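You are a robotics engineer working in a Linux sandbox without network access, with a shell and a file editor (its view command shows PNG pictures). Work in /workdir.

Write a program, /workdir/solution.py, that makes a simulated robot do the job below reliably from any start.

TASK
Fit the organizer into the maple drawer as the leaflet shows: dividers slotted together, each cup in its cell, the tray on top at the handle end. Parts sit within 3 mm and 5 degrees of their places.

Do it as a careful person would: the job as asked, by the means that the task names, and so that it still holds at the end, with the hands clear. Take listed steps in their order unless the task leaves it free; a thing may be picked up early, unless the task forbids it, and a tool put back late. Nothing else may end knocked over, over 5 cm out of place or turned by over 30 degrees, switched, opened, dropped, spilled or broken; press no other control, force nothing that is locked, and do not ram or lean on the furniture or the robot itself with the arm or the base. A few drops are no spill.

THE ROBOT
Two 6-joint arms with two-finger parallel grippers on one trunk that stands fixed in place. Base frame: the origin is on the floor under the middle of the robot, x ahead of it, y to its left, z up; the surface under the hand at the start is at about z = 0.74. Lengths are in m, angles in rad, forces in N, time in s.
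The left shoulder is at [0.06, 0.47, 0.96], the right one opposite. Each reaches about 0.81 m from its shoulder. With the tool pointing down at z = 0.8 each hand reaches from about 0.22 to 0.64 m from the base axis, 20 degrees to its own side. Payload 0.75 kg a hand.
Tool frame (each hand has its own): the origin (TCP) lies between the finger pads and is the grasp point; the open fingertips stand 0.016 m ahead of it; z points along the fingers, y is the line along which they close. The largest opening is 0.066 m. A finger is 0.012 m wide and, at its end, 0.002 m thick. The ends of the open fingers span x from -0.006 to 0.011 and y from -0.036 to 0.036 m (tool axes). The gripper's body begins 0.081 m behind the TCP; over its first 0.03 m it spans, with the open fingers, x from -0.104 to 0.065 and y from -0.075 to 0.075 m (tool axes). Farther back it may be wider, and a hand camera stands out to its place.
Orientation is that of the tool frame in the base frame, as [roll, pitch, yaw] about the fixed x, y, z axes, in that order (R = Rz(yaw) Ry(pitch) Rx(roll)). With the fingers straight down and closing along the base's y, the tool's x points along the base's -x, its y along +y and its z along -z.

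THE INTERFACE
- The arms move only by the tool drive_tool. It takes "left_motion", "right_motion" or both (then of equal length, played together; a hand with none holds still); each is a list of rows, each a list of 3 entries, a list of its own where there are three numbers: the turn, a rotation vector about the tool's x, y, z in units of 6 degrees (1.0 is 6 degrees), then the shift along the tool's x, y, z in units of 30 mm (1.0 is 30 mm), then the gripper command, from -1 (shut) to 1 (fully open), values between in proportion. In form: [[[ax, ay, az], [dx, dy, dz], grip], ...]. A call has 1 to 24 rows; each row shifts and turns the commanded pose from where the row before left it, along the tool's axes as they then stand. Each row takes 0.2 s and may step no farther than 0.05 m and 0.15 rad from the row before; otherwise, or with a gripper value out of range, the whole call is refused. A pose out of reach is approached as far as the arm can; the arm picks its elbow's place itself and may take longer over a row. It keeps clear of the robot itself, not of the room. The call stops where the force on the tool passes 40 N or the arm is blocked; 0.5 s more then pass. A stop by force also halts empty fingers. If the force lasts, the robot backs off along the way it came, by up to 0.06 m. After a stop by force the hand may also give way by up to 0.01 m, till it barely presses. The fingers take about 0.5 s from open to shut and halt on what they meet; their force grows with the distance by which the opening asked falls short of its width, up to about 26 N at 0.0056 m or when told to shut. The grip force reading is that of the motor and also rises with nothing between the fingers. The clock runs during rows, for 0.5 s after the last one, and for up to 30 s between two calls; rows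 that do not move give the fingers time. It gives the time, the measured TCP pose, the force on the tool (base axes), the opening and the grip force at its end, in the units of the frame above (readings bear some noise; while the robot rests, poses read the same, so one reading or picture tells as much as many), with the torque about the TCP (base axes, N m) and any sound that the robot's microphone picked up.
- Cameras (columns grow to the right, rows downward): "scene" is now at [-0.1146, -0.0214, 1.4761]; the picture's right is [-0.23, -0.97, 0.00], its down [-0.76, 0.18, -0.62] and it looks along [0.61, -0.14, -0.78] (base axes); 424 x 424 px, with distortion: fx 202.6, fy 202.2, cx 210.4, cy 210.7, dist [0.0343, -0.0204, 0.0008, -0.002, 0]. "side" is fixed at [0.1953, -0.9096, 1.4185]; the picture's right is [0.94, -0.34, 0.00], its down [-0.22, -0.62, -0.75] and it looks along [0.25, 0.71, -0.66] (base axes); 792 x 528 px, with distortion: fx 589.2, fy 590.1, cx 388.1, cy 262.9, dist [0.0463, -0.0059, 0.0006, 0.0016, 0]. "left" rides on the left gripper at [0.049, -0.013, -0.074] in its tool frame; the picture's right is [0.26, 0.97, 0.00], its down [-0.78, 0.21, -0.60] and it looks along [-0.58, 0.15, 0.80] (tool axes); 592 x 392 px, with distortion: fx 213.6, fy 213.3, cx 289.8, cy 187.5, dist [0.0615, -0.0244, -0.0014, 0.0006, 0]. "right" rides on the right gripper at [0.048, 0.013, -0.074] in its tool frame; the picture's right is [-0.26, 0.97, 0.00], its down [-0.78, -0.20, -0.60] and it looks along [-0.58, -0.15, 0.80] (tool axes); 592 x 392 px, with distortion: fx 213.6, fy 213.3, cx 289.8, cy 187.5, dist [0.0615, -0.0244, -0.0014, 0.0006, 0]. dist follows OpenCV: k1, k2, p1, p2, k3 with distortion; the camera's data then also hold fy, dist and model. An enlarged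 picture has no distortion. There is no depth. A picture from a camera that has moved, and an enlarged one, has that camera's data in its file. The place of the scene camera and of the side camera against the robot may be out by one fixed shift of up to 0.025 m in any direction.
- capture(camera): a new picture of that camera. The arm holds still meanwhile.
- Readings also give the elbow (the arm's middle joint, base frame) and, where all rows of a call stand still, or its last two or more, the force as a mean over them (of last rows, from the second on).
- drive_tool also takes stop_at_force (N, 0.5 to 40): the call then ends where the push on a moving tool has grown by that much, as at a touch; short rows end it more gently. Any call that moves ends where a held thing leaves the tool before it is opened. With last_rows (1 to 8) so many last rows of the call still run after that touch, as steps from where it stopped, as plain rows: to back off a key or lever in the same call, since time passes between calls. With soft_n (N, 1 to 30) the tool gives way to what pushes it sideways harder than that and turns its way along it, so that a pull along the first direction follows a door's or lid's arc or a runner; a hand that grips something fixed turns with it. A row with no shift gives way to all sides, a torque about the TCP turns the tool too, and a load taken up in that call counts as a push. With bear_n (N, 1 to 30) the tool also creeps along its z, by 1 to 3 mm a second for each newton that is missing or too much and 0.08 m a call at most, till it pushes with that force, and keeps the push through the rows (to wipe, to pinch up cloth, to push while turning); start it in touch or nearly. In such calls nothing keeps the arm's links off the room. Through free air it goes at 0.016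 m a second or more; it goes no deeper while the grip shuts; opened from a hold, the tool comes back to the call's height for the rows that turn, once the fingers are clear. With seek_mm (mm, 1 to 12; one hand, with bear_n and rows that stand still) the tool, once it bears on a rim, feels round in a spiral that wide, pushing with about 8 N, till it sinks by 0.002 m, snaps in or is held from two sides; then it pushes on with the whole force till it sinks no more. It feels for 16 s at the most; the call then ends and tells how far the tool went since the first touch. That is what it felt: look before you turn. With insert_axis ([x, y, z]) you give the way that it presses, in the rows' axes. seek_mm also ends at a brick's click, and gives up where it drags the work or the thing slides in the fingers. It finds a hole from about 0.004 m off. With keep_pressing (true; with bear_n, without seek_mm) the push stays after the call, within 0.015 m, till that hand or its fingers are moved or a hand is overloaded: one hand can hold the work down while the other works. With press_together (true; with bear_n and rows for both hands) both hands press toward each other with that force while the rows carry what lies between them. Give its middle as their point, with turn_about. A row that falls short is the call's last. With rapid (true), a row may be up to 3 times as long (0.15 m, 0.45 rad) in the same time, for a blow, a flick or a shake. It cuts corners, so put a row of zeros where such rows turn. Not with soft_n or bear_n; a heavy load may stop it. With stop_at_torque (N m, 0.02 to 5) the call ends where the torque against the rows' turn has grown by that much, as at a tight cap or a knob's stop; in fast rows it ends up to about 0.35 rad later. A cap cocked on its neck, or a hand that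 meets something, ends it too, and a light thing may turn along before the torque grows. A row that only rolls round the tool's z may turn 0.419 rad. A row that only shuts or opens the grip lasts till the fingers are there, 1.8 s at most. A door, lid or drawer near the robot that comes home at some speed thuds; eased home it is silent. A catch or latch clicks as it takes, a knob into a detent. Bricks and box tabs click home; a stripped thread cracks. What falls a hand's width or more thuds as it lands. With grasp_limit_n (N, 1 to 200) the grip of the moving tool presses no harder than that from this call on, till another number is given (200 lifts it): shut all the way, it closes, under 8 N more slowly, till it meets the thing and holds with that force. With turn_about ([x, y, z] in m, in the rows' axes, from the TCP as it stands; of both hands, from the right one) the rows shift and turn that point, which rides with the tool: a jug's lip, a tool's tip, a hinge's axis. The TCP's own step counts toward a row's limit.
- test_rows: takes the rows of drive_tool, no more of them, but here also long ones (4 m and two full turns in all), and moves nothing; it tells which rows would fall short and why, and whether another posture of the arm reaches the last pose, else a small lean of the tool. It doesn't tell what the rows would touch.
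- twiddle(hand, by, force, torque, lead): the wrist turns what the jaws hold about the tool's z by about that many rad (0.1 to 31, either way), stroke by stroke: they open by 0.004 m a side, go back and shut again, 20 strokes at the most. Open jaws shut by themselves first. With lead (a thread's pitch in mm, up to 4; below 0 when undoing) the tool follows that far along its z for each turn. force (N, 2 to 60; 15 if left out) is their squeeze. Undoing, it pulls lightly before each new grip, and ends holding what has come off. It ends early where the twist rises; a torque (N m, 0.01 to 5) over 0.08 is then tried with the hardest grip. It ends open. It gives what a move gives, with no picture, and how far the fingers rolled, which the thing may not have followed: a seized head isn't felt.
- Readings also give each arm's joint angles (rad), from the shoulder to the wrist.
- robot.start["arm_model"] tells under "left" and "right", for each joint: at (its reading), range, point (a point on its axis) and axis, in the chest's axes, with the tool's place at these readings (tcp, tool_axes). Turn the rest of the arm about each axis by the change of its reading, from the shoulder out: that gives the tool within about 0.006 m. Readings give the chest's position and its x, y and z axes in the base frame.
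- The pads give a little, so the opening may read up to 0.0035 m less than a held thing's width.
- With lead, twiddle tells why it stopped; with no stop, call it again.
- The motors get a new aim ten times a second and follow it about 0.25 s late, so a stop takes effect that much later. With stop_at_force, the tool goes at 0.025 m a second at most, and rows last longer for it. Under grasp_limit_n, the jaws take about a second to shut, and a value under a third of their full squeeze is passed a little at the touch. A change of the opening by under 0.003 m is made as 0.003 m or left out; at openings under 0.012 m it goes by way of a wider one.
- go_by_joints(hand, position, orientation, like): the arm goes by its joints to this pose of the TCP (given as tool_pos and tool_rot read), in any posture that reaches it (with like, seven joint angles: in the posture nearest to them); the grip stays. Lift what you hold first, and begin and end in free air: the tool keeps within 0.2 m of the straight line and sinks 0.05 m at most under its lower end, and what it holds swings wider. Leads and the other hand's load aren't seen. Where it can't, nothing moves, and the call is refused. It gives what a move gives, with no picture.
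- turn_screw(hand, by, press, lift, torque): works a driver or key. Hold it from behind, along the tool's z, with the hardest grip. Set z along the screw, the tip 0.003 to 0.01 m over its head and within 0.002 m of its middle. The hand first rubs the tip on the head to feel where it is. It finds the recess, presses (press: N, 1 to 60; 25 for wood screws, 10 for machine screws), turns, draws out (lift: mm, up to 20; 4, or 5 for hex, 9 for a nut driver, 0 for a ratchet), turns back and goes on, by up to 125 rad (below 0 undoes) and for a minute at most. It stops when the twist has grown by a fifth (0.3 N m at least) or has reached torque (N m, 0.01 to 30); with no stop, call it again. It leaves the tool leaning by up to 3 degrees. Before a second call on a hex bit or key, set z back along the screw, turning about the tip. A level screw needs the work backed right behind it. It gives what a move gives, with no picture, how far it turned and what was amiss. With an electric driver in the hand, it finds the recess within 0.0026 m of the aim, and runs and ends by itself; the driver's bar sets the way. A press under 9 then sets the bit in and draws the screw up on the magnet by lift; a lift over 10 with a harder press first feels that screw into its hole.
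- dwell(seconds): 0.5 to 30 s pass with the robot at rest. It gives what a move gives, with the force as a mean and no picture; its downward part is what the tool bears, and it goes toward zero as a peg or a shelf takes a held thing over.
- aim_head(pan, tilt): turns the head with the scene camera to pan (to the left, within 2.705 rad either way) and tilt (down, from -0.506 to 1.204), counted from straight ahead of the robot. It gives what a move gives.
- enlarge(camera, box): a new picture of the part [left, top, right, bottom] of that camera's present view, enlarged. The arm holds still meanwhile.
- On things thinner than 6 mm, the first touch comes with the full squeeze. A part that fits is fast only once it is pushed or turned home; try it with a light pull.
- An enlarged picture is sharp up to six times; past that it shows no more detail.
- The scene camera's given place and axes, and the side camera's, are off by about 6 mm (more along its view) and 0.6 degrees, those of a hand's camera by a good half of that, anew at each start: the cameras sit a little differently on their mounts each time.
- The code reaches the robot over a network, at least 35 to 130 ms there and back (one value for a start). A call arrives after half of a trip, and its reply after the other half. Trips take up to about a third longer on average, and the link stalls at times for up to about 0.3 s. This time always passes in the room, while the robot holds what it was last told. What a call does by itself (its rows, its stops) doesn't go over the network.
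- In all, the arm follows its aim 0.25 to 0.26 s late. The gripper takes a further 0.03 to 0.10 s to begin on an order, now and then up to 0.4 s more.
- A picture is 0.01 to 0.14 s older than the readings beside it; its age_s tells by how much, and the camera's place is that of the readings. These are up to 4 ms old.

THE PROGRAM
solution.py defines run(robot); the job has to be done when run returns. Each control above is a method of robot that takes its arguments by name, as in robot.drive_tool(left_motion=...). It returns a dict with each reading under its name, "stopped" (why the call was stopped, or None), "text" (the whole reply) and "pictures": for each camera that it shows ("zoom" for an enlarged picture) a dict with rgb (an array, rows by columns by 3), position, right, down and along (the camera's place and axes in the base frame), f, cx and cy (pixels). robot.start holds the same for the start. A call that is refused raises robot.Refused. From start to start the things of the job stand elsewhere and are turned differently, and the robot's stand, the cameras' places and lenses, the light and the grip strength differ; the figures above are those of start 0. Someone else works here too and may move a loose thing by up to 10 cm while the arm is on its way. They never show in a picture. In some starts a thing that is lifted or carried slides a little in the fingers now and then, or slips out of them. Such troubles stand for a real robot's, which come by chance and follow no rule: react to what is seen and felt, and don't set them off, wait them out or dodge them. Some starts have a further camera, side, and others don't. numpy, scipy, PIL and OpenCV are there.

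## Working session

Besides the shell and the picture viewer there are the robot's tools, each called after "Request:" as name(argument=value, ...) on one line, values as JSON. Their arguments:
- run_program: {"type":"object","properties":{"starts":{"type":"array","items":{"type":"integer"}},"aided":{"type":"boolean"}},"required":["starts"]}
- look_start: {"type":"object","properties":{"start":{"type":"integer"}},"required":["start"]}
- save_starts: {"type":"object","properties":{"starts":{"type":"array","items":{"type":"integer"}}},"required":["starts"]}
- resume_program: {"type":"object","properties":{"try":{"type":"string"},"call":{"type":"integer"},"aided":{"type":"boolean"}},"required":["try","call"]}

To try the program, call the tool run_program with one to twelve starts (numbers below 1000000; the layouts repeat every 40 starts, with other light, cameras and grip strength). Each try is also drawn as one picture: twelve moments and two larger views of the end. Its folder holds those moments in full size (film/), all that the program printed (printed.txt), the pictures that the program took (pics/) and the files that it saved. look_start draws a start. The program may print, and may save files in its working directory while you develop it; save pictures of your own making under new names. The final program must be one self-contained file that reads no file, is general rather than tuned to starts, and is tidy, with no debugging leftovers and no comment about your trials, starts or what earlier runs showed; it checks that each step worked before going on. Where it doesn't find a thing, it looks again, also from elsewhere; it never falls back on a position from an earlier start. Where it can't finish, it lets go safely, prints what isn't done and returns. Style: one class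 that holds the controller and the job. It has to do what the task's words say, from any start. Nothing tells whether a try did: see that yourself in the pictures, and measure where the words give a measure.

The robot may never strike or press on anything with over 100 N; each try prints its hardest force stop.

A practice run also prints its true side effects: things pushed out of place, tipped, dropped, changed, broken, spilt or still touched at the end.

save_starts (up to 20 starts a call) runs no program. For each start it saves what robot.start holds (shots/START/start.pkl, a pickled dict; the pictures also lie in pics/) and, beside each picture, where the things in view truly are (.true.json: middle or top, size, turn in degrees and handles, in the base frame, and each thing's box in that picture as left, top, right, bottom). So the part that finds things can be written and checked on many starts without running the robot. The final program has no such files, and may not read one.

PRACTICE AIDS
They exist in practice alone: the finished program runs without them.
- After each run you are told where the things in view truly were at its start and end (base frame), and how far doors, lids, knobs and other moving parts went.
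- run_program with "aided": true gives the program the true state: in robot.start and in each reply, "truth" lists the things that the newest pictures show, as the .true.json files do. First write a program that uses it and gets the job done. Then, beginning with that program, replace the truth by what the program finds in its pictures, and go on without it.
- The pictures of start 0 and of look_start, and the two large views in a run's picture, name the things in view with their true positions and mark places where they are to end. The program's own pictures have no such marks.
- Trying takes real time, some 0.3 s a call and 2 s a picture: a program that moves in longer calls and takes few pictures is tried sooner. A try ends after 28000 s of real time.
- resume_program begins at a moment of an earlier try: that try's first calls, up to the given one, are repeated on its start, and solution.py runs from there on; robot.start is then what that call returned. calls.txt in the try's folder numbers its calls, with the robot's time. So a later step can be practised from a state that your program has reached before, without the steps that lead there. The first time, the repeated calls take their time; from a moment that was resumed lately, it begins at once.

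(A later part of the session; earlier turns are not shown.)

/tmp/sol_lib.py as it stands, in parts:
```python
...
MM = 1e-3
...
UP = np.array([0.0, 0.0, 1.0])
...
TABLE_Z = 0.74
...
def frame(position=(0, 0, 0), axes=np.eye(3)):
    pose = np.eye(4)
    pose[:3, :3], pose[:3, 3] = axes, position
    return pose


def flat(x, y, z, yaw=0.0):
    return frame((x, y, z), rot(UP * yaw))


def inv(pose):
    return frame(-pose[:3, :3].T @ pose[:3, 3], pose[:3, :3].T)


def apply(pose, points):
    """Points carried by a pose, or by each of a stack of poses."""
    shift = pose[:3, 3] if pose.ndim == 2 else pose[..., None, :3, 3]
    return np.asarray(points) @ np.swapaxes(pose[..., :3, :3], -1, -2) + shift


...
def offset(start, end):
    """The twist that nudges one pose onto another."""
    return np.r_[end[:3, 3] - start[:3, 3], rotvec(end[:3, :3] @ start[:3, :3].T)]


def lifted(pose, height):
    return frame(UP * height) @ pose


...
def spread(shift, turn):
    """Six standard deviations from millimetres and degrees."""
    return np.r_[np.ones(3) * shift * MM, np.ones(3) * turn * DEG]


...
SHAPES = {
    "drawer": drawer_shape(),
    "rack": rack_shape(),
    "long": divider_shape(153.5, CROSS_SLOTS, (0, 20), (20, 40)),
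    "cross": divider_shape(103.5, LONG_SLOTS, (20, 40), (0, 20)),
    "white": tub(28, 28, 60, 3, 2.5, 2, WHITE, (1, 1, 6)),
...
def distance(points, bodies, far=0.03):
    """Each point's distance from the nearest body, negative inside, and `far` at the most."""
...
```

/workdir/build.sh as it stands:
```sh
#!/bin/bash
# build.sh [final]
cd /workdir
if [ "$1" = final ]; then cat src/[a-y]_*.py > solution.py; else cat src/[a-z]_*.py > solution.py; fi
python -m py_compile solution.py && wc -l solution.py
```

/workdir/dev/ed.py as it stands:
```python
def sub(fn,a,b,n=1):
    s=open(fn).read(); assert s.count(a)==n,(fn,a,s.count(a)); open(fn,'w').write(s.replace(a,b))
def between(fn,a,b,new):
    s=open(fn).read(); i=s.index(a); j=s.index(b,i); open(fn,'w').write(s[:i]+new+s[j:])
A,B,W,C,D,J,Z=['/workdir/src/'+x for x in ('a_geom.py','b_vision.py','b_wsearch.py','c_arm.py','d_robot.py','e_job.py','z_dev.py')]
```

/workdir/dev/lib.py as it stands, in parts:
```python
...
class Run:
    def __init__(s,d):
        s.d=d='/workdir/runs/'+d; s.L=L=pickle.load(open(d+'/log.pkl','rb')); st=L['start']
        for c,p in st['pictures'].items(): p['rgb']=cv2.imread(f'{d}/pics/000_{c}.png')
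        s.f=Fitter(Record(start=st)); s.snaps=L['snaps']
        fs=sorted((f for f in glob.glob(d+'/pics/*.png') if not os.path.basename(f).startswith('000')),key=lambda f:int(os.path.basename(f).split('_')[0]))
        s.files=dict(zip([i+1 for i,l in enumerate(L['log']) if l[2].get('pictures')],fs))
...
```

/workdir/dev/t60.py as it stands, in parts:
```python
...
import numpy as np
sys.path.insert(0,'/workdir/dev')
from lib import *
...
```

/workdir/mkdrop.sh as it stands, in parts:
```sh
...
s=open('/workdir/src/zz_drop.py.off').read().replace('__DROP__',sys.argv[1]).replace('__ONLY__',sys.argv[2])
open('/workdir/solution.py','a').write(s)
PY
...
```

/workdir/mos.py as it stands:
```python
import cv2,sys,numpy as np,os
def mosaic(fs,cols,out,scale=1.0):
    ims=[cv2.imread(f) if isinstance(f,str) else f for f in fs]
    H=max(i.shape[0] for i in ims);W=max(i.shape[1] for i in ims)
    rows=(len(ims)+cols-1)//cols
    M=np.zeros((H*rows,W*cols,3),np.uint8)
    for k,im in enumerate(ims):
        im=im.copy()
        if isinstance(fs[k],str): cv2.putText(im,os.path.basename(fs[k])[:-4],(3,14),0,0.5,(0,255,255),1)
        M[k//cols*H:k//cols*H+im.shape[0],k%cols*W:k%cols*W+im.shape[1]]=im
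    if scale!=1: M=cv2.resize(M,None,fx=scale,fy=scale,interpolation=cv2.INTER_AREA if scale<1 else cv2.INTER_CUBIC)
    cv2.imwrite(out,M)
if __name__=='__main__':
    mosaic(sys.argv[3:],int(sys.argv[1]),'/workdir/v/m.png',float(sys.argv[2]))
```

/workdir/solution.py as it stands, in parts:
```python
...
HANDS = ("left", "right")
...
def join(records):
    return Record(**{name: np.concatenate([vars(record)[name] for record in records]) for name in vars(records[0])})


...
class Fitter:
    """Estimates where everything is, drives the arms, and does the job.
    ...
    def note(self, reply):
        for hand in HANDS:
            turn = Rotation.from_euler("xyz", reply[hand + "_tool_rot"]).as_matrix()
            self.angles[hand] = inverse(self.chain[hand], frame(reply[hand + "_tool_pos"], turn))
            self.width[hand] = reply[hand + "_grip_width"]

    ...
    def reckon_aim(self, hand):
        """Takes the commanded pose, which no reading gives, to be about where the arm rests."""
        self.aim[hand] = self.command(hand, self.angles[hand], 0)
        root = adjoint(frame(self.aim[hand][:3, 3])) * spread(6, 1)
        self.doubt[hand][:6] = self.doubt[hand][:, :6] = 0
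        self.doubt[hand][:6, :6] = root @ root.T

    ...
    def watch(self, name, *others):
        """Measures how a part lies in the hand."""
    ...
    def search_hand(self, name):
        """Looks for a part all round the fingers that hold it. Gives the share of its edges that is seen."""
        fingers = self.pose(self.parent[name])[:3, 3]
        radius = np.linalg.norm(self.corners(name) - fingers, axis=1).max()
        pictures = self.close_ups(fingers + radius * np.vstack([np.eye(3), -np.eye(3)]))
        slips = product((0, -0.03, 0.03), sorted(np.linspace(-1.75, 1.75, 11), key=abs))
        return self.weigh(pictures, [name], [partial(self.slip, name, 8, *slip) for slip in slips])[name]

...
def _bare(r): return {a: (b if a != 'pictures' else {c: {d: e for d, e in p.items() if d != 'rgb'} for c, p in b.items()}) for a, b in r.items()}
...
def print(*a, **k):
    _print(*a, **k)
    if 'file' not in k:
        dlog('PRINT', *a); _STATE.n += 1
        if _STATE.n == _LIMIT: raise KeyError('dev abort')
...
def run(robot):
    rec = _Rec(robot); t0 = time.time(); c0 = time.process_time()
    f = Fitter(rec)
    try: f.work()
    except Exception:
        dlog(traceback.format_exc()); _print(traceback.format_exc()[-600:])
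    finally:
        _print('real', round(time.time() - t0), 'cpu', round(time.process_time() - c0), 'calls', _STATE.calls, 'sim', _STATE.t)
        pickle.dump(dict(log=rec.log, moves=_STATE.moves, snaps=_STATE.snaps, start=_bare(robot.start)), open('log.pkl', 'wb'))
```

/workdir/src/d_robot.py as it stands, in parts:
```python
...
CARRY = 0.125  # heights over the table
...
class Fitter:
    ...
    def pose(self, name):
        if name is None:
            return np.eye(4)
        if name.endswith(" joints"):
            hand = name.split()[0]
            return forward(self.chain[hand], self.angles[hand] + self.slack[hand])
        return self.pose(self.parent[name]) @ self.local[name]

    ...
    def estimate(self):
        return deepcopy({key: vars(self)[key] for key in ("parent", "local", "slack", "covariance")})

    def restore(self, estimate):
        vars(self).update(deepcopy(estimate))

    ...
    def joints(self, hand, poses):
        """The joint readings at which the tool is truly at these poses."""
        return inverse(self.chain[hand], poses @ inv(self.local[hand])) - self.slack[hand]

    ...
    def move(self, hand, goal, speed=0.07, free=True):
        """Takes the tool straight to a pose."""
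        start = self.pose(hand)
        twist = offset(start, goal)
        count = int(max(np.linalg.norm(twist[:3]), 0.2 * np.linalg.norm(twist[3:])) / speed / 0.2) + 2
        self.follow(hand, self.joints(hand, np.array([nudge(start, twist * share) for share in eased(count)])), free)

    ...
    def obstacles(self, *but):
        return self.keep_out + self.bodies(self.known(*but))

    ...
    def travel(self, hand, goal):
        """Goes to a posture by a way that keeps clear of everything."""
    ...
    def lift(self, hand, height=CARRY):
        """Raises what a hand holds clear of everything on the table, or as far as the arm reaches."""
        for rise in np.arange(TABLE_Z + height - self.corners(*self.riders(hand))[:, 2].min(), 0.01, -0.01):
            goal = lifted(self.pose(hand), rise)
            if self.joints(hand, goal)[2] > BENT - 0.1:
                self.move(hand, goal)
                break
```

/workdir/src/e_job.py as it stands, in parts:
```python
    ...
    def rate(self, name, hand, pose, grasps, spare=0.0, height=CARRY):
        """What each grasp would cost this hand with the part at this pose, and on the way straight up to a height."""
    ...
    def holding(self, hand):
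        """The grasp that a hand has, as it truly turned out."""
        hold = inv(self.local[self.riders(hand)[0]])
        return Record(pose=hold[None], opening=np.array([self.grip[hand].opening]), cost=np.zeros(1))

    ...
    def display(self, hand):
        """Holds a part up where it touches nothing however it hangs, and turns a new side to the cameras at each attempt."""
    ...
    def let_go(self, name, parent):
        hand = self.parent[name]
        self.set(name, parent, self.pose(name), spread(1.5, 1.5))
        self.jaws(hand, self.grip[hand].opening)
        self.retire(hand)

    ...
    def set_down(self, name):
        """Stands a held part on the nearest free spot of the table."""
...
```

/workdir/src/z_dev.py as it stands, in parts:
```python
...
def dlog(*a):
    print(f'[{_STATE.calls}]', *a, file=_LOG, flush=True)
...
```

View /workdir/v/r214.jpg

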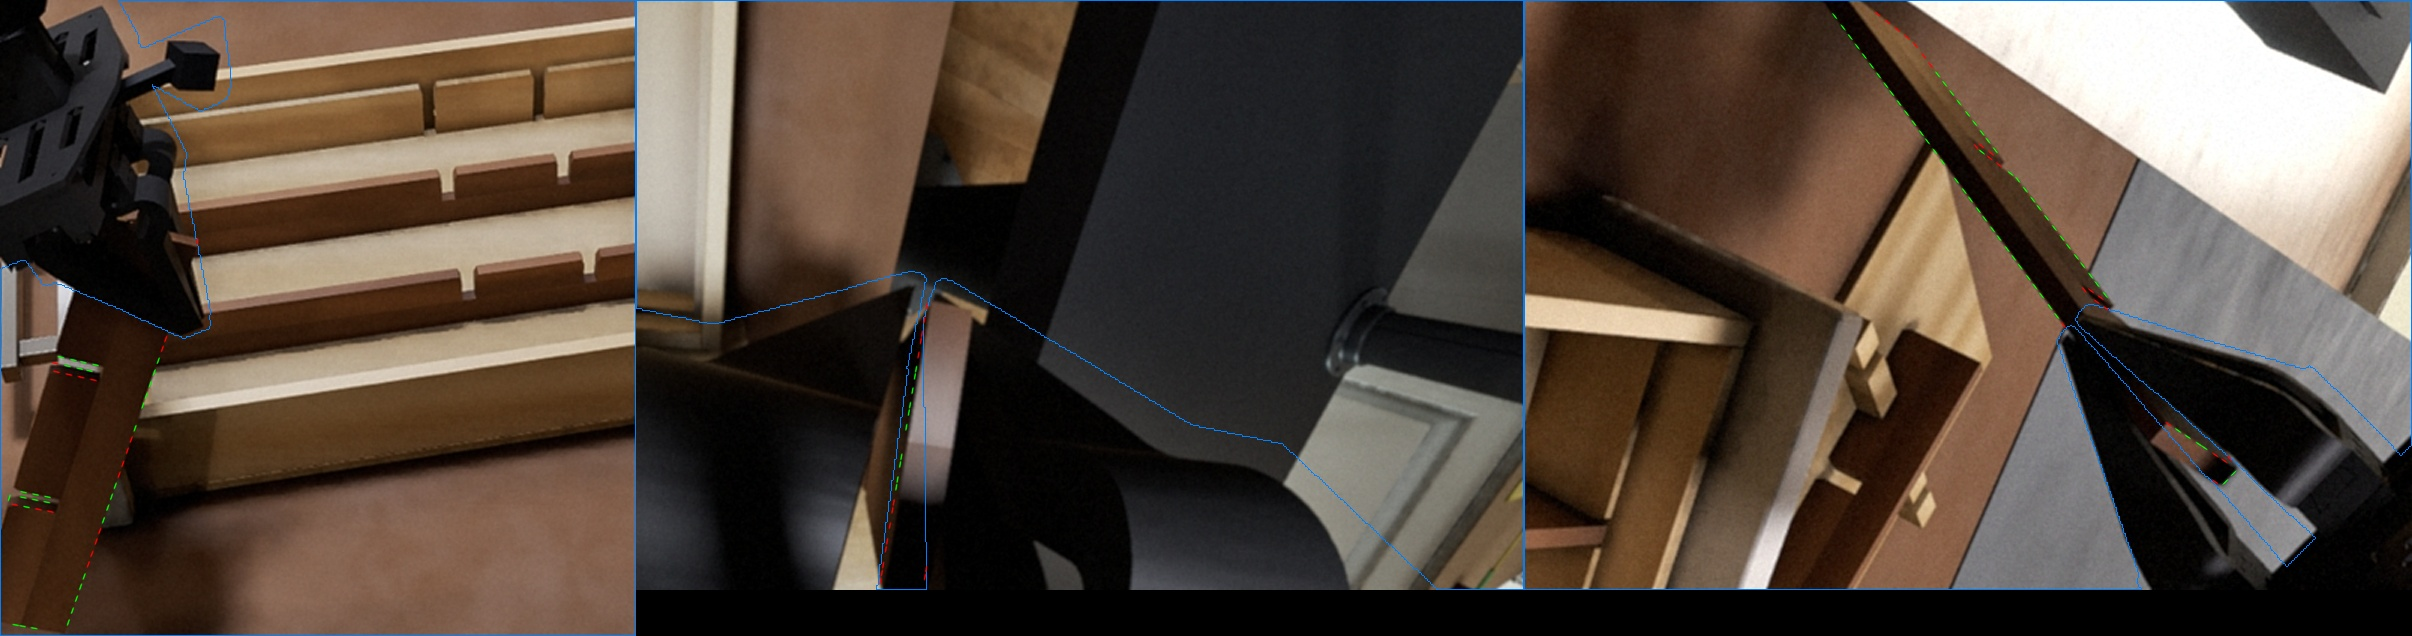

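View /workdir/v/r232.jpg

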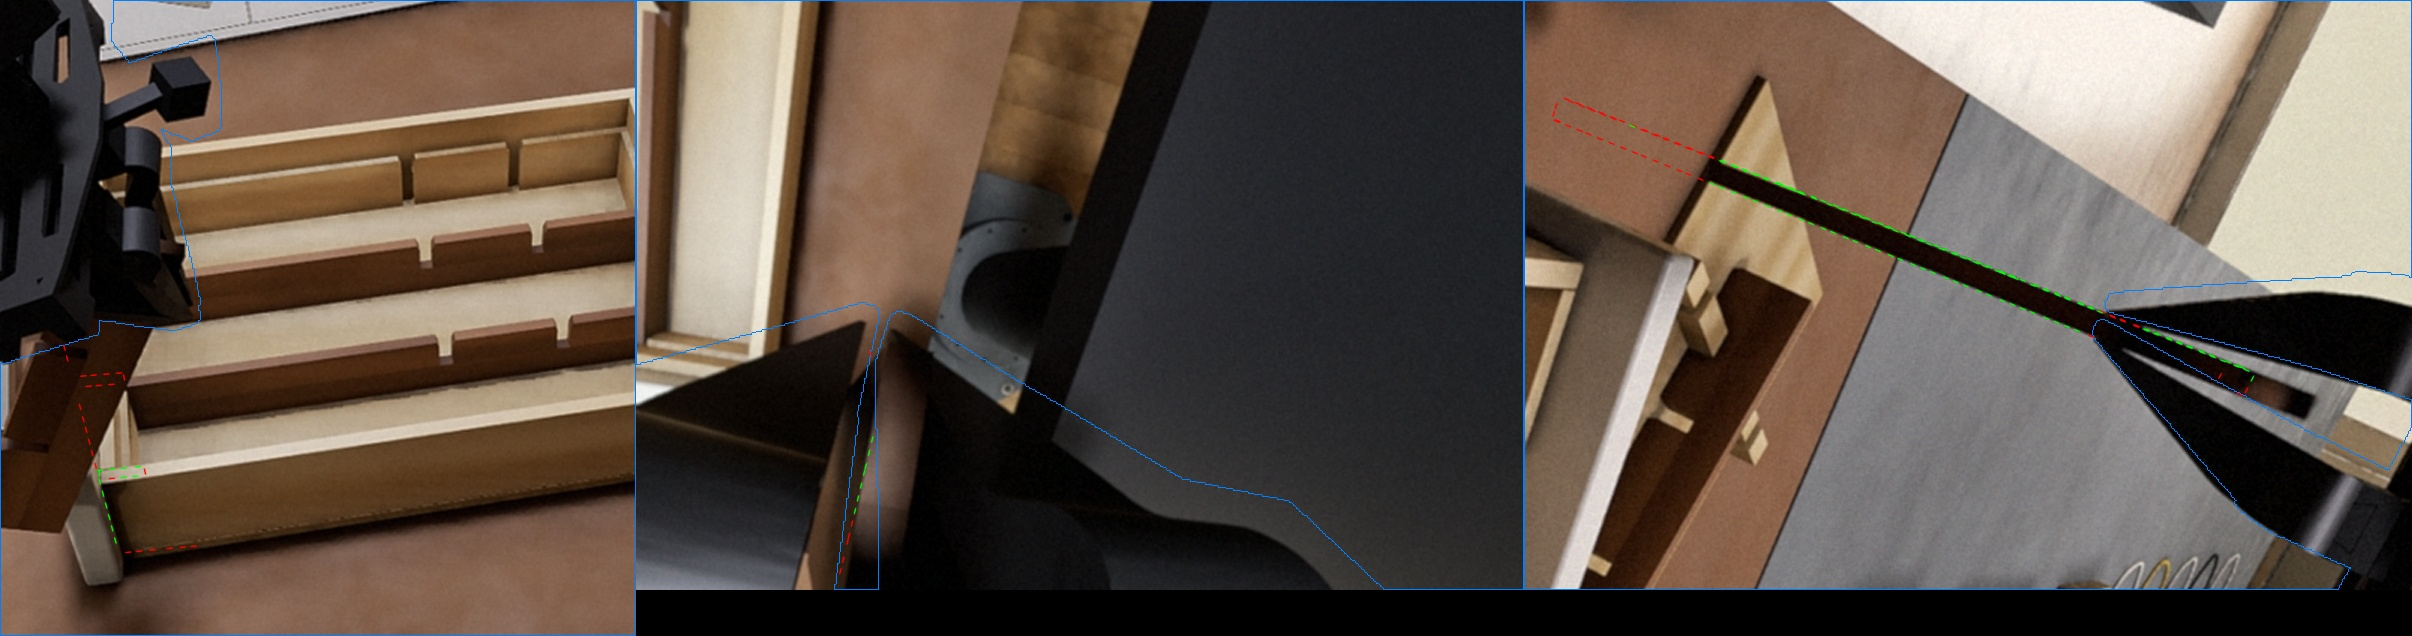

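```bash
cd /workdir && cat > /tmp/p2.py <<'EOF'
import sys; sys.path.insert(0,'/workdir/dev')
from ed import *
sub(J,"sorted(np.linspace(-1.75, 1.75, 11), key=abs)","sorted(np.linspace(-2.1, 2.1, 15), key=abs)")
EOF
python /tmp/p2.py
cat > mkresume.sh <<'EOF'
#!/bin/bash
# mkresume.sh run lookcall [which] : dev build that goes on from the logged estimate at that look
cd /workdir
python - "$@" <<'PY'
import sys,pickle,base64,zlib,glob
sys.path.insert(0,'/workdir/dev')
from lib import *
R=Run(sys.argv[1]); sn=[x for x in R.snaps if x['call']==int(sys.argv[2]) and 'names' in x][0][sys.argv[3] if len(sys.argv)>3 else 'pre']
st=deepcopy(R.L['start'])
for p in st['pictures'].values(): p['rgb']=np.zeros_like(p['rgb'])
blob=base64.b64encode(zlib.compress(pickle.dumps((st,sn)))).decode()
src=''.join(open(f).read() for f in sorted(glob.glob('/workdir/src/[a-z]_*.py')))
src=src.replace("    f = Fitter(rec)\n","""    import base64, zlib
    st, sn = pickle.loads(zlib.decompress(base64.b64decode(_BLOB))); rec.start = st
    f = Fitter(rec); vars(f).update(sn); f.note(robot.start)
    for h in HANDS: f.reckon_aim(h)
    _EXTRA(f)
""").replace("start=_bare(robot.start)","start=_bare(st)")
extra=open('/workdir/dev/extra.py').read()
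open('/workdir/solution.py','w').write(src+f"\n_BLOB='{blob}'\n"+extra)
PY
python -m py_compile solution.py && wc solution.py
EOF
chmod +x mkresume.sh
cat > dev/extra.py <<'EOF'
def _EXTRA(f):
    global _LIMIT
    _LIMIT = 5
    try: f.watch('first cross divider')
    except RuntimeError as e: print('extra', e)
    keep = f.undone
    f.undone = lambda: [n for n in keep() if n == 'first cross divider']
    f.unlocked = lambda: ['first cross divider']
    disp = f.display
    def once(hand): f.display = disp
    f.display = once
EOF
./mkresume.sh 026_start223 214
```

```text
  1847  12401 164380 solution.py
```

Request:
resume_program(try="026_start223", call=211)

```text
start 223: the program ran to its end; ended at 552 s after 90 calls; force stops 0; side effects: none; picture: runs/027_start223/film.png
truly, at the start (base frame, m): maple drawer case middle [0.457, -0.015, 0.79], turned -90.0 degrees; long divider middle [0.472, 0.402, 0.766], turned -24.0 degrees; cross divider middle [0.437, 0.326, 0.766], turned -24.0 degrees; long divider middle [0.455, 0.364, 0.766], turned -24.0 degrees; cross divider middle [0.42, 0.287, 0.766], turned -24.0 degrees; blue organizer cup middle [0.527, -0.272, 0.776], turned 51.0 degrees; white organizer cup middle [0.355, -0.287, 0.776], turned -113.0 degrees; sliding top tray middle [0.483, -0.422, 0.756], turned -73.0 degrees; divider board middle [0.446, 0.345, 0.75], turned -114.0 degrees; cup board middle [0.49, -0.331, 0.743], turned -86.0 degrees
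truly, at the end (base frame, m): maple drawer case middle [0.465, -0.034, 0.79], turned -87.0 degrees; long divider middle [0.502, -0.06, 0.768], turned -87.0 degrees; cross divider middle [0.437, 0.325, 0.766], turned -24.0 degrees; long divider middle [0.432, -0.064, 0.768], turned -87.0 degrees; cross divider middle [0.472, -0.146, 0.768], turned 3.0 degrees; blue organizer cup middle [0.527, -0.272, 0.776], turned 51.0 degrees; white organizer cup middle [0.355, -0.287, 0.776], turned -113.0 degrees; sliding top tray middle [0.483, -0.422, 0.756], turned -73.0 degrees; divider board middle [0.446, 0.345, 0.75], turned -114.0 degrees; cup board middle [0.49, -0.331, 0.743], turned -86.0 degrees
Every part is in its place.
real 320 cpu 95 calls 90 sim 544.8
```

```bash
cd /workdir && cut -c1-260 runs/027_start223/dev.txt | grep -v ' mv \|jaws'; ls runs/027_start223/*.jpg | head
```

```text
[3]   look 1.1s slr fcd:73/16/7 = 0.32 [-37, 2] inn [-8.  -0.3 -7.2 -0.2  7.6  0.7]  
[6]   look 12.0s slr fcd:58/38/76 = 0.59 [0, -20, -28, -30, -27, -22, -20, -28, -12, -16, -16, -12, -11, -7, -12, 7, -21, -28, -28, -33, -20, -14, -24, -16, -23, 10, -11, 24, 21, -10, -2, -25, -30, -25, -25, -19, -13, -14, -12, -20, -4, -15, -3, -5, -20] inn [
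[9]   look 0.6s slr fcd:66/44/72 = 0.61 [41, 41] inn [-0.1 -0.4  0.3  0.1 -0.1  0.2]  
[9] INSTALL ['first cross divider'] t=0
[13]   look 0.5s slr fcd:86/54/85 = 0.76 [88, 88] inn [0.1 0.3 0.1 0.2 0.2 0.1]  
[13] PLAN first cross divider 1.1s cost 6.1 left tip [68.  1. 50.] z [-0.73  0.01  0.68] w 0 > tip [ 0.  0. 17.] z [-0.09  0.   -1.  ] w 6 at [0.35 0.1  0.98]
[13] HAND_OVER ['first cross divider'] t=404.4
[14]     travel left 6.5s [0.5  0.57 1.21 1.21 1.79 1.55]
[17]   look 0.7s slr fcd:86/76/97 = 0.86 [80, 80] inn [-0.4 -0.2 -1.7 -0.1  0.   0.1]  
[17] GRASP ['first cross divider', 'right'] t=410.3
[20]     travel right 7.8s [ 1.14  0.18  1.7  -0.26  0.31  0.63]
[23]   look 0.7s slr fcd:85/80/61 = 0.74 [48, 48] inn [-0.2 -0.1  0.3  0.1 -0.5  0.2]  
[27]   look 0.6s slr fcd:88/84/55 = 0.74 [49, 47] inn [-0.   0.1  0.4  0.   0.2 -0.1]  
[33]   look 0.7s slr fcd:74/73/66 = 0.70 [38, 38] inn [-0.   0.  -0.1  0.1 -0.1  0. ]  
[37]     travel left 5.9s [ 0.44 -0.17  1.63  0.08  1.63  0.43]
[41]   look 0.9s slr fcd:83/69/58 = 0.69 [59, 55] inn [ 0.4 -0.1  0.6  0.2  0.2 -0.1]  
[41] PLAN first cross divider 0.0s cost 0.0 right tip [ 0.  0. 18.] z [-0.09 -0.   -1.  ] w 0 z 0.008
[41] PUT ['first cross divider'] t=440.5
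[42]     travel left 5.1s [-0.01 -0.28  1.97  0.88  1.46 -0.7 ]
[43]     travel right 5.0s [0.69 0.74 0.98 0.03 1.52 0.72]
[46]   look 8.9s slr fcd:52/80/48 D:90/84/71 = 0.59 [-83, -76, 374, 264] inn [-3.9 -0.  -0.5 -0.2  0.7  0.1]  rel [-18.   19.6 116.    0.7   0.3  -3.2] sd [0.3 0.2 0.3 0.2 0.2 0.1] 
[46] ENTER ['first cross divider'] t=450.2
[56]   look 5.5s slr fcd:50/54/43 D:87/79/60 = 0.48 [291, 289, 290, 295] inn [ 0.1  0.   0.1  0.3 -0.8  0.2]  rel [ 0.7  0.1 50.   0.5 -1.   0.6] sd [0.3 0.2 0.3 0.3 0.2 0.2] 
[62]   look 5.0s slr fcd:43/59/34 D:86/82/57 = 0.45 [276, 273, 280, 279] inn [ 0.7  0.1 -0.4  0.1 -0.   0. ]  rel [ 0.7  0.1 26.8  0.3  0.1 -0. ] sd [0.4 0.3 0.3 0.4 0.2 0.3] 
[66]   look 4.6s slr fcd:47/57/28 D:86/84/52 = 0.42 [270, 271, 262, 275] inn [ 0.1 -0.1 -0.1  0.1 -0.2  0.1]  rel [ 0.3 -0.2 19.2  0.3 -0.4  0.1] sd [1.6 0.3 0.3 0.4 0.2 0.2] 
[69]   look 13.3s slr fcd:41/62/29 = 0.44 [12, -30, -14, -28, -18, -30, -14, -24, -8, -9, -7, -8, -15, -13, -18, 5, -29, -21, -30, -20, -24, -12, -22, -7, -10, -8, -12, -7, -12, -15, -2, -22, -29, -22, -17, -16, -13, -15, -13, -15, -10, -11, -7, -16, -13] inn 
[73]   look 4.7s slr fcd:44/64/24 D:85/85/53 = 0.43 [253, 251, 261, 258] inn [ 0.5  0.  -0.4 -0.  -1.1  0. ]  rel [ 3.4  0.3 10.9  0.8 -1.   0.6] sd [2.2 0.5 0.4 0.5 0.3 0.3] 
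[76]   look 14.1s slr fcd:41/61/26 = 0.42 [10, 9, -16, -24, -15, -21, -13, -16, -9, -12, -2, -16, -5, -9, -13, 6, -27, -17, -30, -16, -22, -9, -11, -8, -17, -10, -14, -7, -10, -11, -5, -19, -23, -23, -21, -13, -15, -6, -7, -9, -2, -14, -6, -16, -12] inn [-1.  
[80]   look 5.3s slr fcd:56/67/36 D:86/85/54 = 0.51 [251, 253, 259, 262] inn [ 1.3  1.  -1.4  1.8 -0.3 -0.1]  rel [-0.1  0.9  1.   2.4  0.3 -0.9] sd [2.6 0.4 0.4 0.5 0.3 0.3] 
[80] LET_GO ['first cross divider', 'drawer'] t=529.4
[83]     travel right 4.4s [-0.43 -0.23  1.85  0.69  1.73 -0.96]
[84] INSPECT ['first cross divider'] t=544.8
[87]   look 6.6s slr fcd:84/86/96 D:94/91/92 = 0.88 [517, 520, 519] inn [-0.3 -2.3 -2.  -5.1 -0.2  0.8]  rel [-0.5 -1.3 -1.1 -2.7  0.2 -0. ] sd [0.4 0.2 0.1 0.3 0.1 0.1] 
[87] INSPECT ['first cross divider'] t=544.8
[90]   look 5.0s slr fcd:78/97/93 D:94/90/92 = 0.88 [517, 514, 520] inn [ 0.4 -1.2 -1.  -2.5  0.   0. ]  rel [ 0.3 -1.2 -1.  -2.5  0.  -0. ] sd [0.4 0.2 0.1 0.3 0.1 0.1] 
[90] PRINT Every part is in its place.
runs/027_start223/fit003.jpg
runs/027_start223/fit006.jpg
runs/027_start223/fit009.jpg
runs/027_start223/fit013.jpg
runs/027_start223/fit017.jpg
runs/027_start223/fit023.jpg
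runs/027_start223/fit027.jpg
runs/027_start223/fit033.jpg
runs/027_start223/fit041.jpg
runs/027_start223/fit046.jpg
```

View /workdir/runs/027_start223/film.png

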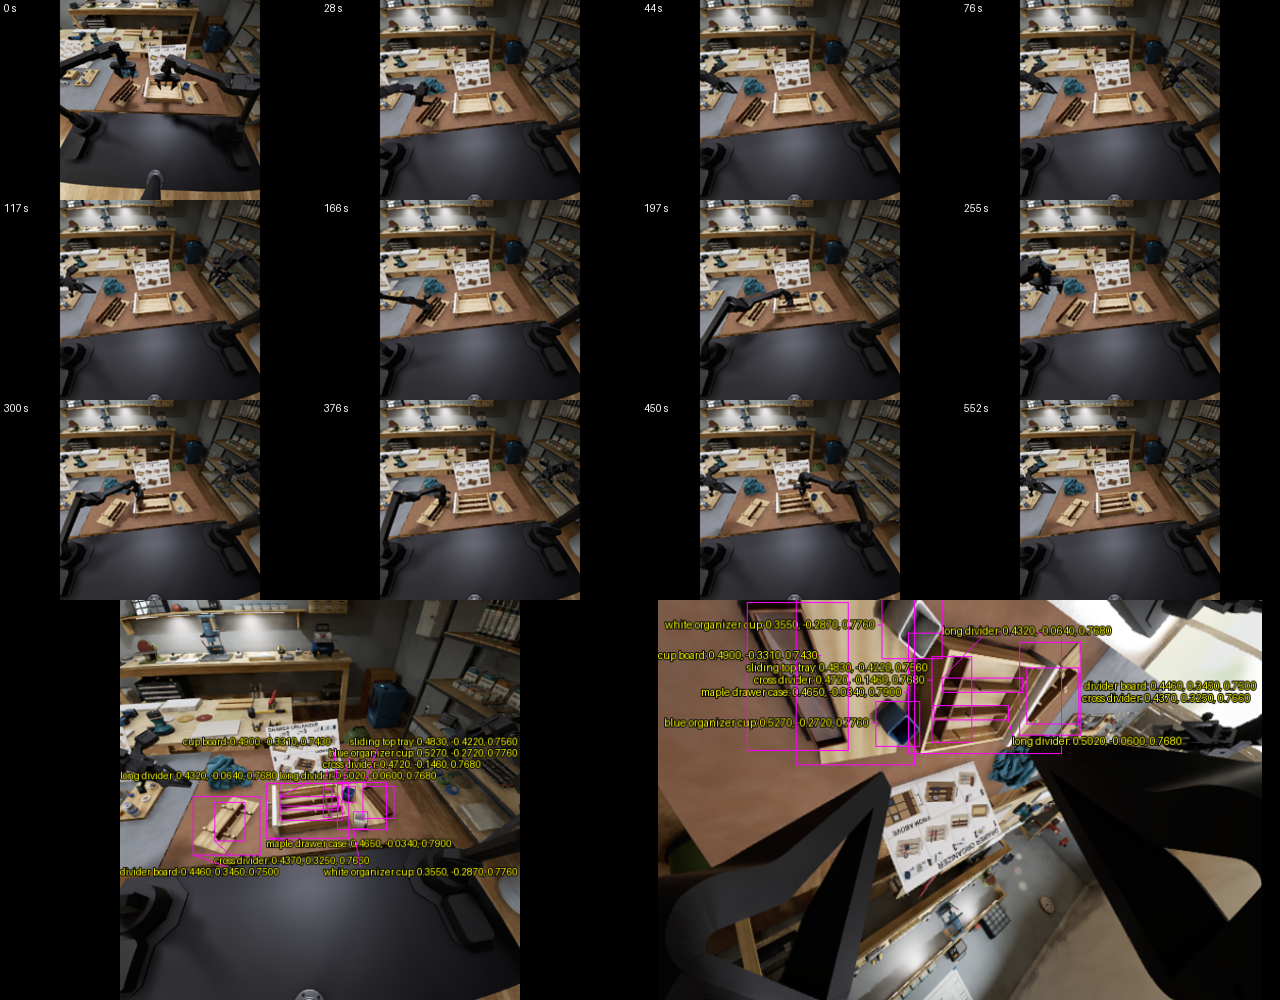

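```bash
cd /workdir && cat > /tmp/p3.py <<'EOF'
import sys; sys.path.insert(0,'/workdir/dev')
from ed import *
between(J,'    def set_down(self, name):','    # ------------------------------------------------------------ the job','''    def set_down(self, name):
        """Stands a held part on the nearest free spot of the table or, if the hand can't, leaves it there as it is held."""
        hand, shape = self.parent[name], SHAPES[self.kind[name]]
        self.lift(hand)
        grid = product((0.38, 0.46, 0.54), np.arange(-0.6, 0.5, 0.05), np.arange(8) * np.pi / 4)
        floors, held = np.array([flat(x, y, TABLE_Z + 3 * MM, yaw) for x, y, yaw in grid]), frame(axes=self.pose(name)[:3, :3])
        for places in (floors, floors @ lifted(held, -apply(held, shape.corners)[:, 2].min())):
            for place in sorted(places, key=lambda place: np.linalg.norm(offset(self.pose(name), place) / spread(100, 60))):
                points = apply(place, shape.points[::8])
                points[:, 2] = TABLE_Z + 0.03
                room = 0.02 if places is floors else 0.08
                if (distance(points, self.obstacles(name)[1:], 0.1).min() > room
                        and self.rate(name, hand, place, self.holding(hand))[0] < 6):
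                    self.travel(hand, self.joints(hand, lifted(place, CARRY) @ inv(self.local[name])))
                    self.move(hand, place @ inv(self.local[name]), 0.05, free=False)
                    self.let_go(name, None)
                    return

''')
EOF
grep -n "self.obstacles(name)).min() > 0.02" src/e_job.py; cat mkdrop.sh
```

```text
452:            free = distance(apply(place, shape.points[::8]) + 0.03 * UP, self.obstacles(name)).min() > 0.02
#!/bin/bash
cd /workdir; ./build.sh
python - "$1" "$2" <<'PY'
import sys
s=open('/workdir/src/zz_drop.py.off').read().replace('__DROP__',sys.argv[1]).replace('__ONLY__',sys.argv[2])
open('/workdir/solution.py','a').write(s)
PY
python -m py_compile solution.py
```

```bash
cd /workdir && cat > /tmp/p3.py <<'EOF'
import sys; sys.path.insert(0,'/workdir/dev')
from ed import *
between(J,'    def set_down(self, name):','    # ------------------------------------------------------------ the job','''    def set_down(self, name):
        """Stands a held part on the nearest free spot of the table or, if the hand can't, leaves it there as it is held."""
        hand, shape = self.parent[name], SHAPES[self.kind[name]]
        self.lift(hand)
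        held = frame(axes=self.pose(name)[:3, :3])
        for attitude in (np.eye(4), lifted(held, -apply(held, shape.corners)[:, 2].min())):
            grid = product((0.38, 0.46, 0.54), np.arange(-0.6, 0.5, 0.05), np.arange(8) * np.pi / 4)
            places = [flat(x, y, TABLE_Z + 3 * MM, yaw) @ attitude for x, y, yaw in grid]
            for place in sorted(places, key=lambda place: np.linalg.norm(offset(self.pose(name), place) / spread(100, 60))):
                free = distance(apply(place, shape.points[::8]) + 0.03 * UP, self.obstacles(name)).min() > 0.02
                if free and self.rate(name, hand, place, self.holding(hand))[0] < 6:
                    self.travel(hand, self.joints(hand, lifted(place, CARRY) @ inv(self.local[name])))
                    self.move(hand, place @ inv(self.local[name]), 0.05, free=False)
                    self.let_go(name, None)
                    return

''')
EOF
python /tmp/p3.py; cat > dev/extra.py <<'EOF'
def _EXTRA(f):
    global _LIMIT
    _LIMIT = 6
    n = 'first cross divider'
    for f.attempt in (1, 2):
        dlog('DISPLAY'); f.display('left')
        old = f.estimate()
        try: f.watch(n)
        except RuntimeError as e: print('extra', e)
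        if f.attempt == 1: f.restore(old)
    f.set_down(n)
    keep = f.undone
    f.undone = lambda: [n for n in keep() if n == 'first cross divider']
    f.unlocked = lambda: ['first cross divider']
EOF
./mkresume.sh 026_start223 214
```

```text
  1852  12435 164721 solution.py
```

Request:
resume_program(try="026_start223", call=211)

```text
start 223: the program ran to its end; ended at 625 s after 138 calls; force stops 0; side effects: none; picture: runs/028_start223/film.png
truly, at the start (base frame, m): maple drawer case middle [0.457, -0.015, 0.79], turned -90.0 degrees; long divider middle [0.472, 0.402, 0.766], turned -24.0 degrees; cross divider middle [0.437, 0.326, 0.766], turned -24.0 degrees; long divider middle [0.455, 0.364, 0.766], turned -24.0 degrees; cross divider middle [0.42, 0.287, 0.766], turned -24.0 degrees; blue organizer cup middle [0.527, -0.272, 0.776], turned 51.0 degrees; white organizer cup middle [0.355, -0.287, 0.776], turned -113.0 degrees; sliding top tray middle [0.483, -0.422, 0.756], turned -73.0 degrees; divider board middle [0.446, 0.345, 0.75], turned -114.0 degrees; cup board middle [0.49, -0.331, 0.743], turned -86.0 degrees
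truly, at the end (base frame, m): maple drawer case middle [0.465, -0.034, 0.79], turned -87.0 degrees; long divider middle [0.501, -0.06, 0.768], turned -87.0 degrees; cross divider middle [0.438, 0.326, 0.766], turned -24.0 degrees; long divider middle [0.432, -0.064, 0.768], turned -87.0 degrees; cross divider middle [0.471, -0.147, 0.768], turned 3.0 degrees; blue organizer cup middle [0.527, -0.272, 0.776], turned 51.0 degrees; white organizer cup middle [0.355, -0.287, 0.776], turned -113.0 degrees; sliding top tray middle [0.483, -0.422, 0.756], turned -73.0 degrees; divider board middle [0.446, 0.345, 0.75], turned -114.0 degrees; cup board middle [0.49, -0.331, 0.743], turned -86.0 degrees
first cross divider: the first cross divider isn't where it was
Every part is in its place.
real 385 cpu 98 calls 138 sim 618.1
```

```bash
cd /workdir && cut -c1-200 runs/028_start223/dev.txt | grep -v ' mv \|jaws' | head -50
```

```text
[0] DISPLAY
[2]     travel left 4.4s [0.61 0.1  1.58 0.4  0.99 1.36]
[5]   look 0.8s slr fcd:1/12/18 = 0.09 [-30, -30] inn [ 0.  0. -0.  0. -0.  0.]  
[8]   look 9.1s slr fcd:64/7/75 = 0.57 [-23, -28, -30, -24, -18, -20, -25, -14, -21, -12, -14, -12, 16, 16, -11, -25, -29, -29, -28, -18, -17, -25, -14, -18, -9, -19, -8, 18, 17, -5, -23, -23, -24, -2
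[11]   look 0.6s slr fcd:63/18/79 = 0.53 [24, 27] inn [-0.   0.   0.  -0.1  0.5 -0.1]  
[11] DISPLAY
[13]     travel left 9.9s [ 0.61  0.1   1.58  0.4   0.99 -1.14]
[16]   look 0.6s slr fcd:11/8/23 = 0.14 [-26, -25] inn [ 0. -0. -0.  0. -0. -0.]  
[19]   look 11.5s slr fcd:85/25/83 = 0.80 [-21, -23, -30, -18, -22, -13, -20, 3, -25, 0, -25, -13, 50, 53, -13, -20, -18, -27, -22, -24, -13, -25, -9, -25, -9, 21, -10, 54, 53, -13, -25, -21, -26, -21
[22]   look 0.7s slr fcd:86/27/89 = 0.80 [70, 69] inn [-0.5 -0.3  0.  -0.1  0.1  0.1]  
[22] SET_DOWN ['first cross divider'] t=413.5
[23]     travel left 7.7s [ 0.34  0.76  1.03  0.37  1.86 -2.8 ]
[24] LET_GO ['first cross divider'] t=437.6
[28]     travel left 5.8s [ 0.13 -0.33  1.91  0.62  1.37 -0.49]
[29] INSTALL ['first cross divider'] t=450.1
[30]     travel left 2.8s [ 0.34 -0.14  1.62  0.25  1.67  0.34]
[33]   look 1.0s slr fcd:17/56/26 = 0.33 [-16, -13] inn [-2.1 -3.2  0.6  0.4 -0.9 -1.2]  
[33] PLAN first cross divider 2.8s cost 6.7 left tip [60.  0. 23.] z [0. 0. 1.] w 6 > tip [ 0.  0. 17.] z [-0.09  0.   -1.  ] w 6 at [0.37 0.09 1.01]
[33] GRASP ['first cross divider', 'left'] t=453.8
[35]     travel left 3.6s [0.47 0.23 1.99 0.06 0.65 0.51]
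[38]   look 0.8s slr fcd:13/11/15 = 0.13 [-41, -36] inn [0. 0. 0. 0. 0. 0.]  
[38] FORGET ['first cross divider'] t=462.6
[38] PRINT first cross divider: the first cross divider isn't where it was
[39]     travel left 3.6s [ 0.34 -0.14  1.62  0.25  1.67  0.34]
[40] INSTALL ['first cross divider'] t=468.4
[43] LOCATE ['first cross divider'] t=468.4
[46]   look 18.0s slr fcd:73/66/63 = 0.67 [-199, 13, -188, 2, -190, 12, -239, -192, -36, 13, 41, -30, -22, -28, -19, -23, -19, 51, -45, 51, 42, 41, -50, 12, -50] inn [0.39 0.29 0.75]  
[47]     travel left 11.9s [ 0.42 -0.1   1.56  0.12  1.73  0.42]
[50]   look 0.8s slr fcd:73/44/62 = 0.59 [46, 46] inn [ 0.  -0.  -0.1  0.   0.  -0.1]  
[50] PLAN first cross divider 2.0s cost 6.1 left tip [20. -1. 20.] z [ 0. -1.  0.] w 40 > tip [-60.   0.  17.] z [ 0.  0. -1.] w 6 at [ 0.34 -0.08  0.96]
[50] GRASP ['first cross divider', 'left'] t=489.4
[53]     travel left 6.3s [ 0.59  0.32  1.97 -0.15  0.8  -2.37]
[56]   look 1.0s slr fcd:64/34/41 = 0.46 [30, 7] inn [ 0.3  0.  -0.   0.1 -0.  -0.1]  
[60]   look 1.6s slr fcd:61/37/43 = 0.47 [31, 17] inn [ 0.  -0.  -0.  -0.   0.1 -0. ]  
[65]   look 0.9s slr fcd:62/52/46 = 0.53 [39, 39] inn [ 0.1 -0.2 -0.2 -0.1  0.  -0. ]  
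[71]   look 0.7s slr fcd:70/62/91 = 0.73 [85, 84] inn [-0.6 -0.3 -0.4 -1.2  0.1 -0.4]  
[71] PLAN first cross divider 0.9s cost 6.3 left tip [22. -1. 20.] z [ 0.01 -1.   -0.02] w 0 > tip [-60.   0.  17.] z [ 0.09  0.   -1.  ] w 6 at [ 0.36 -0.08  0.96]
[71] HAND_OVER ['first cross divider'] t=517.4
[72]     travel left 6.2s [ 0.95  0.54  1.26  0.6   0.7  -2.62]
[75]   look 0.6s slr fcd:48/32/87 = 0.55 [65, 63] inn [ 0.7 -0.3 -0.  -0.1 -0.1  0.1]  
[75] GRASP ['first cross divider', 'right'] t=523.7
[78]     travel right 8.2s [ 0.87 -0.24  2.17  0.54  0.58 -2.59]
[81]   look 0.8s slr fcd:47/28/69 = 0.47 [35, 38] inn [-0.2  0.1 -0.  -0.3 -0.1  0.1]  
[85]   look 0.9s slr fcd:45/31/73 = 0.49 [43, 43] inn [-0.4  0.1  0.1 -0.1  0.1 -0.1]  
[89]   look 0.8s slr fcd:49/35/78 = 0.53 [45, 47] inn [ 0.2  0.   0.1  0.  -0.  -0.1]  
[94]     travel left 9.5s [ 0.42 -0.1   1.56  0.12  1.73  0.42]
[97]   look 0.5s sr fcd:58/80 = 0.68 [43, 44] inn [ 1.5  0.1  0.9  0.5  0.2 -0.3]  
[97] PLAN first cross divider 0.0s cost 0.0 right tip [-60.  -0.  17.] z [ 0.09 -0.01 -1.  ] w 0 z 0.008
[97] PUT ['first cross divider'] t=556.0
[98]     travel left 4.9s [-0.01 -0.28  1.97  0.88  1.46 -0.7 ]
```

```bash
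cd /workdir && ./build.sh && awk 'length>130' solution.py | head -3 | cut -c1-80
```

```text
1832 solution.py
def _bare(r): return {a: (b if a != 'pictures' else {c: {d: e for d, e in p.item
_KIND = {'maple drawer case': 'drawer', 'long divider': 'long', 'cross divider':
            cv2.line(im, tuple((a * 16).astype(int).tolist()), tuple((b * 16).as
```

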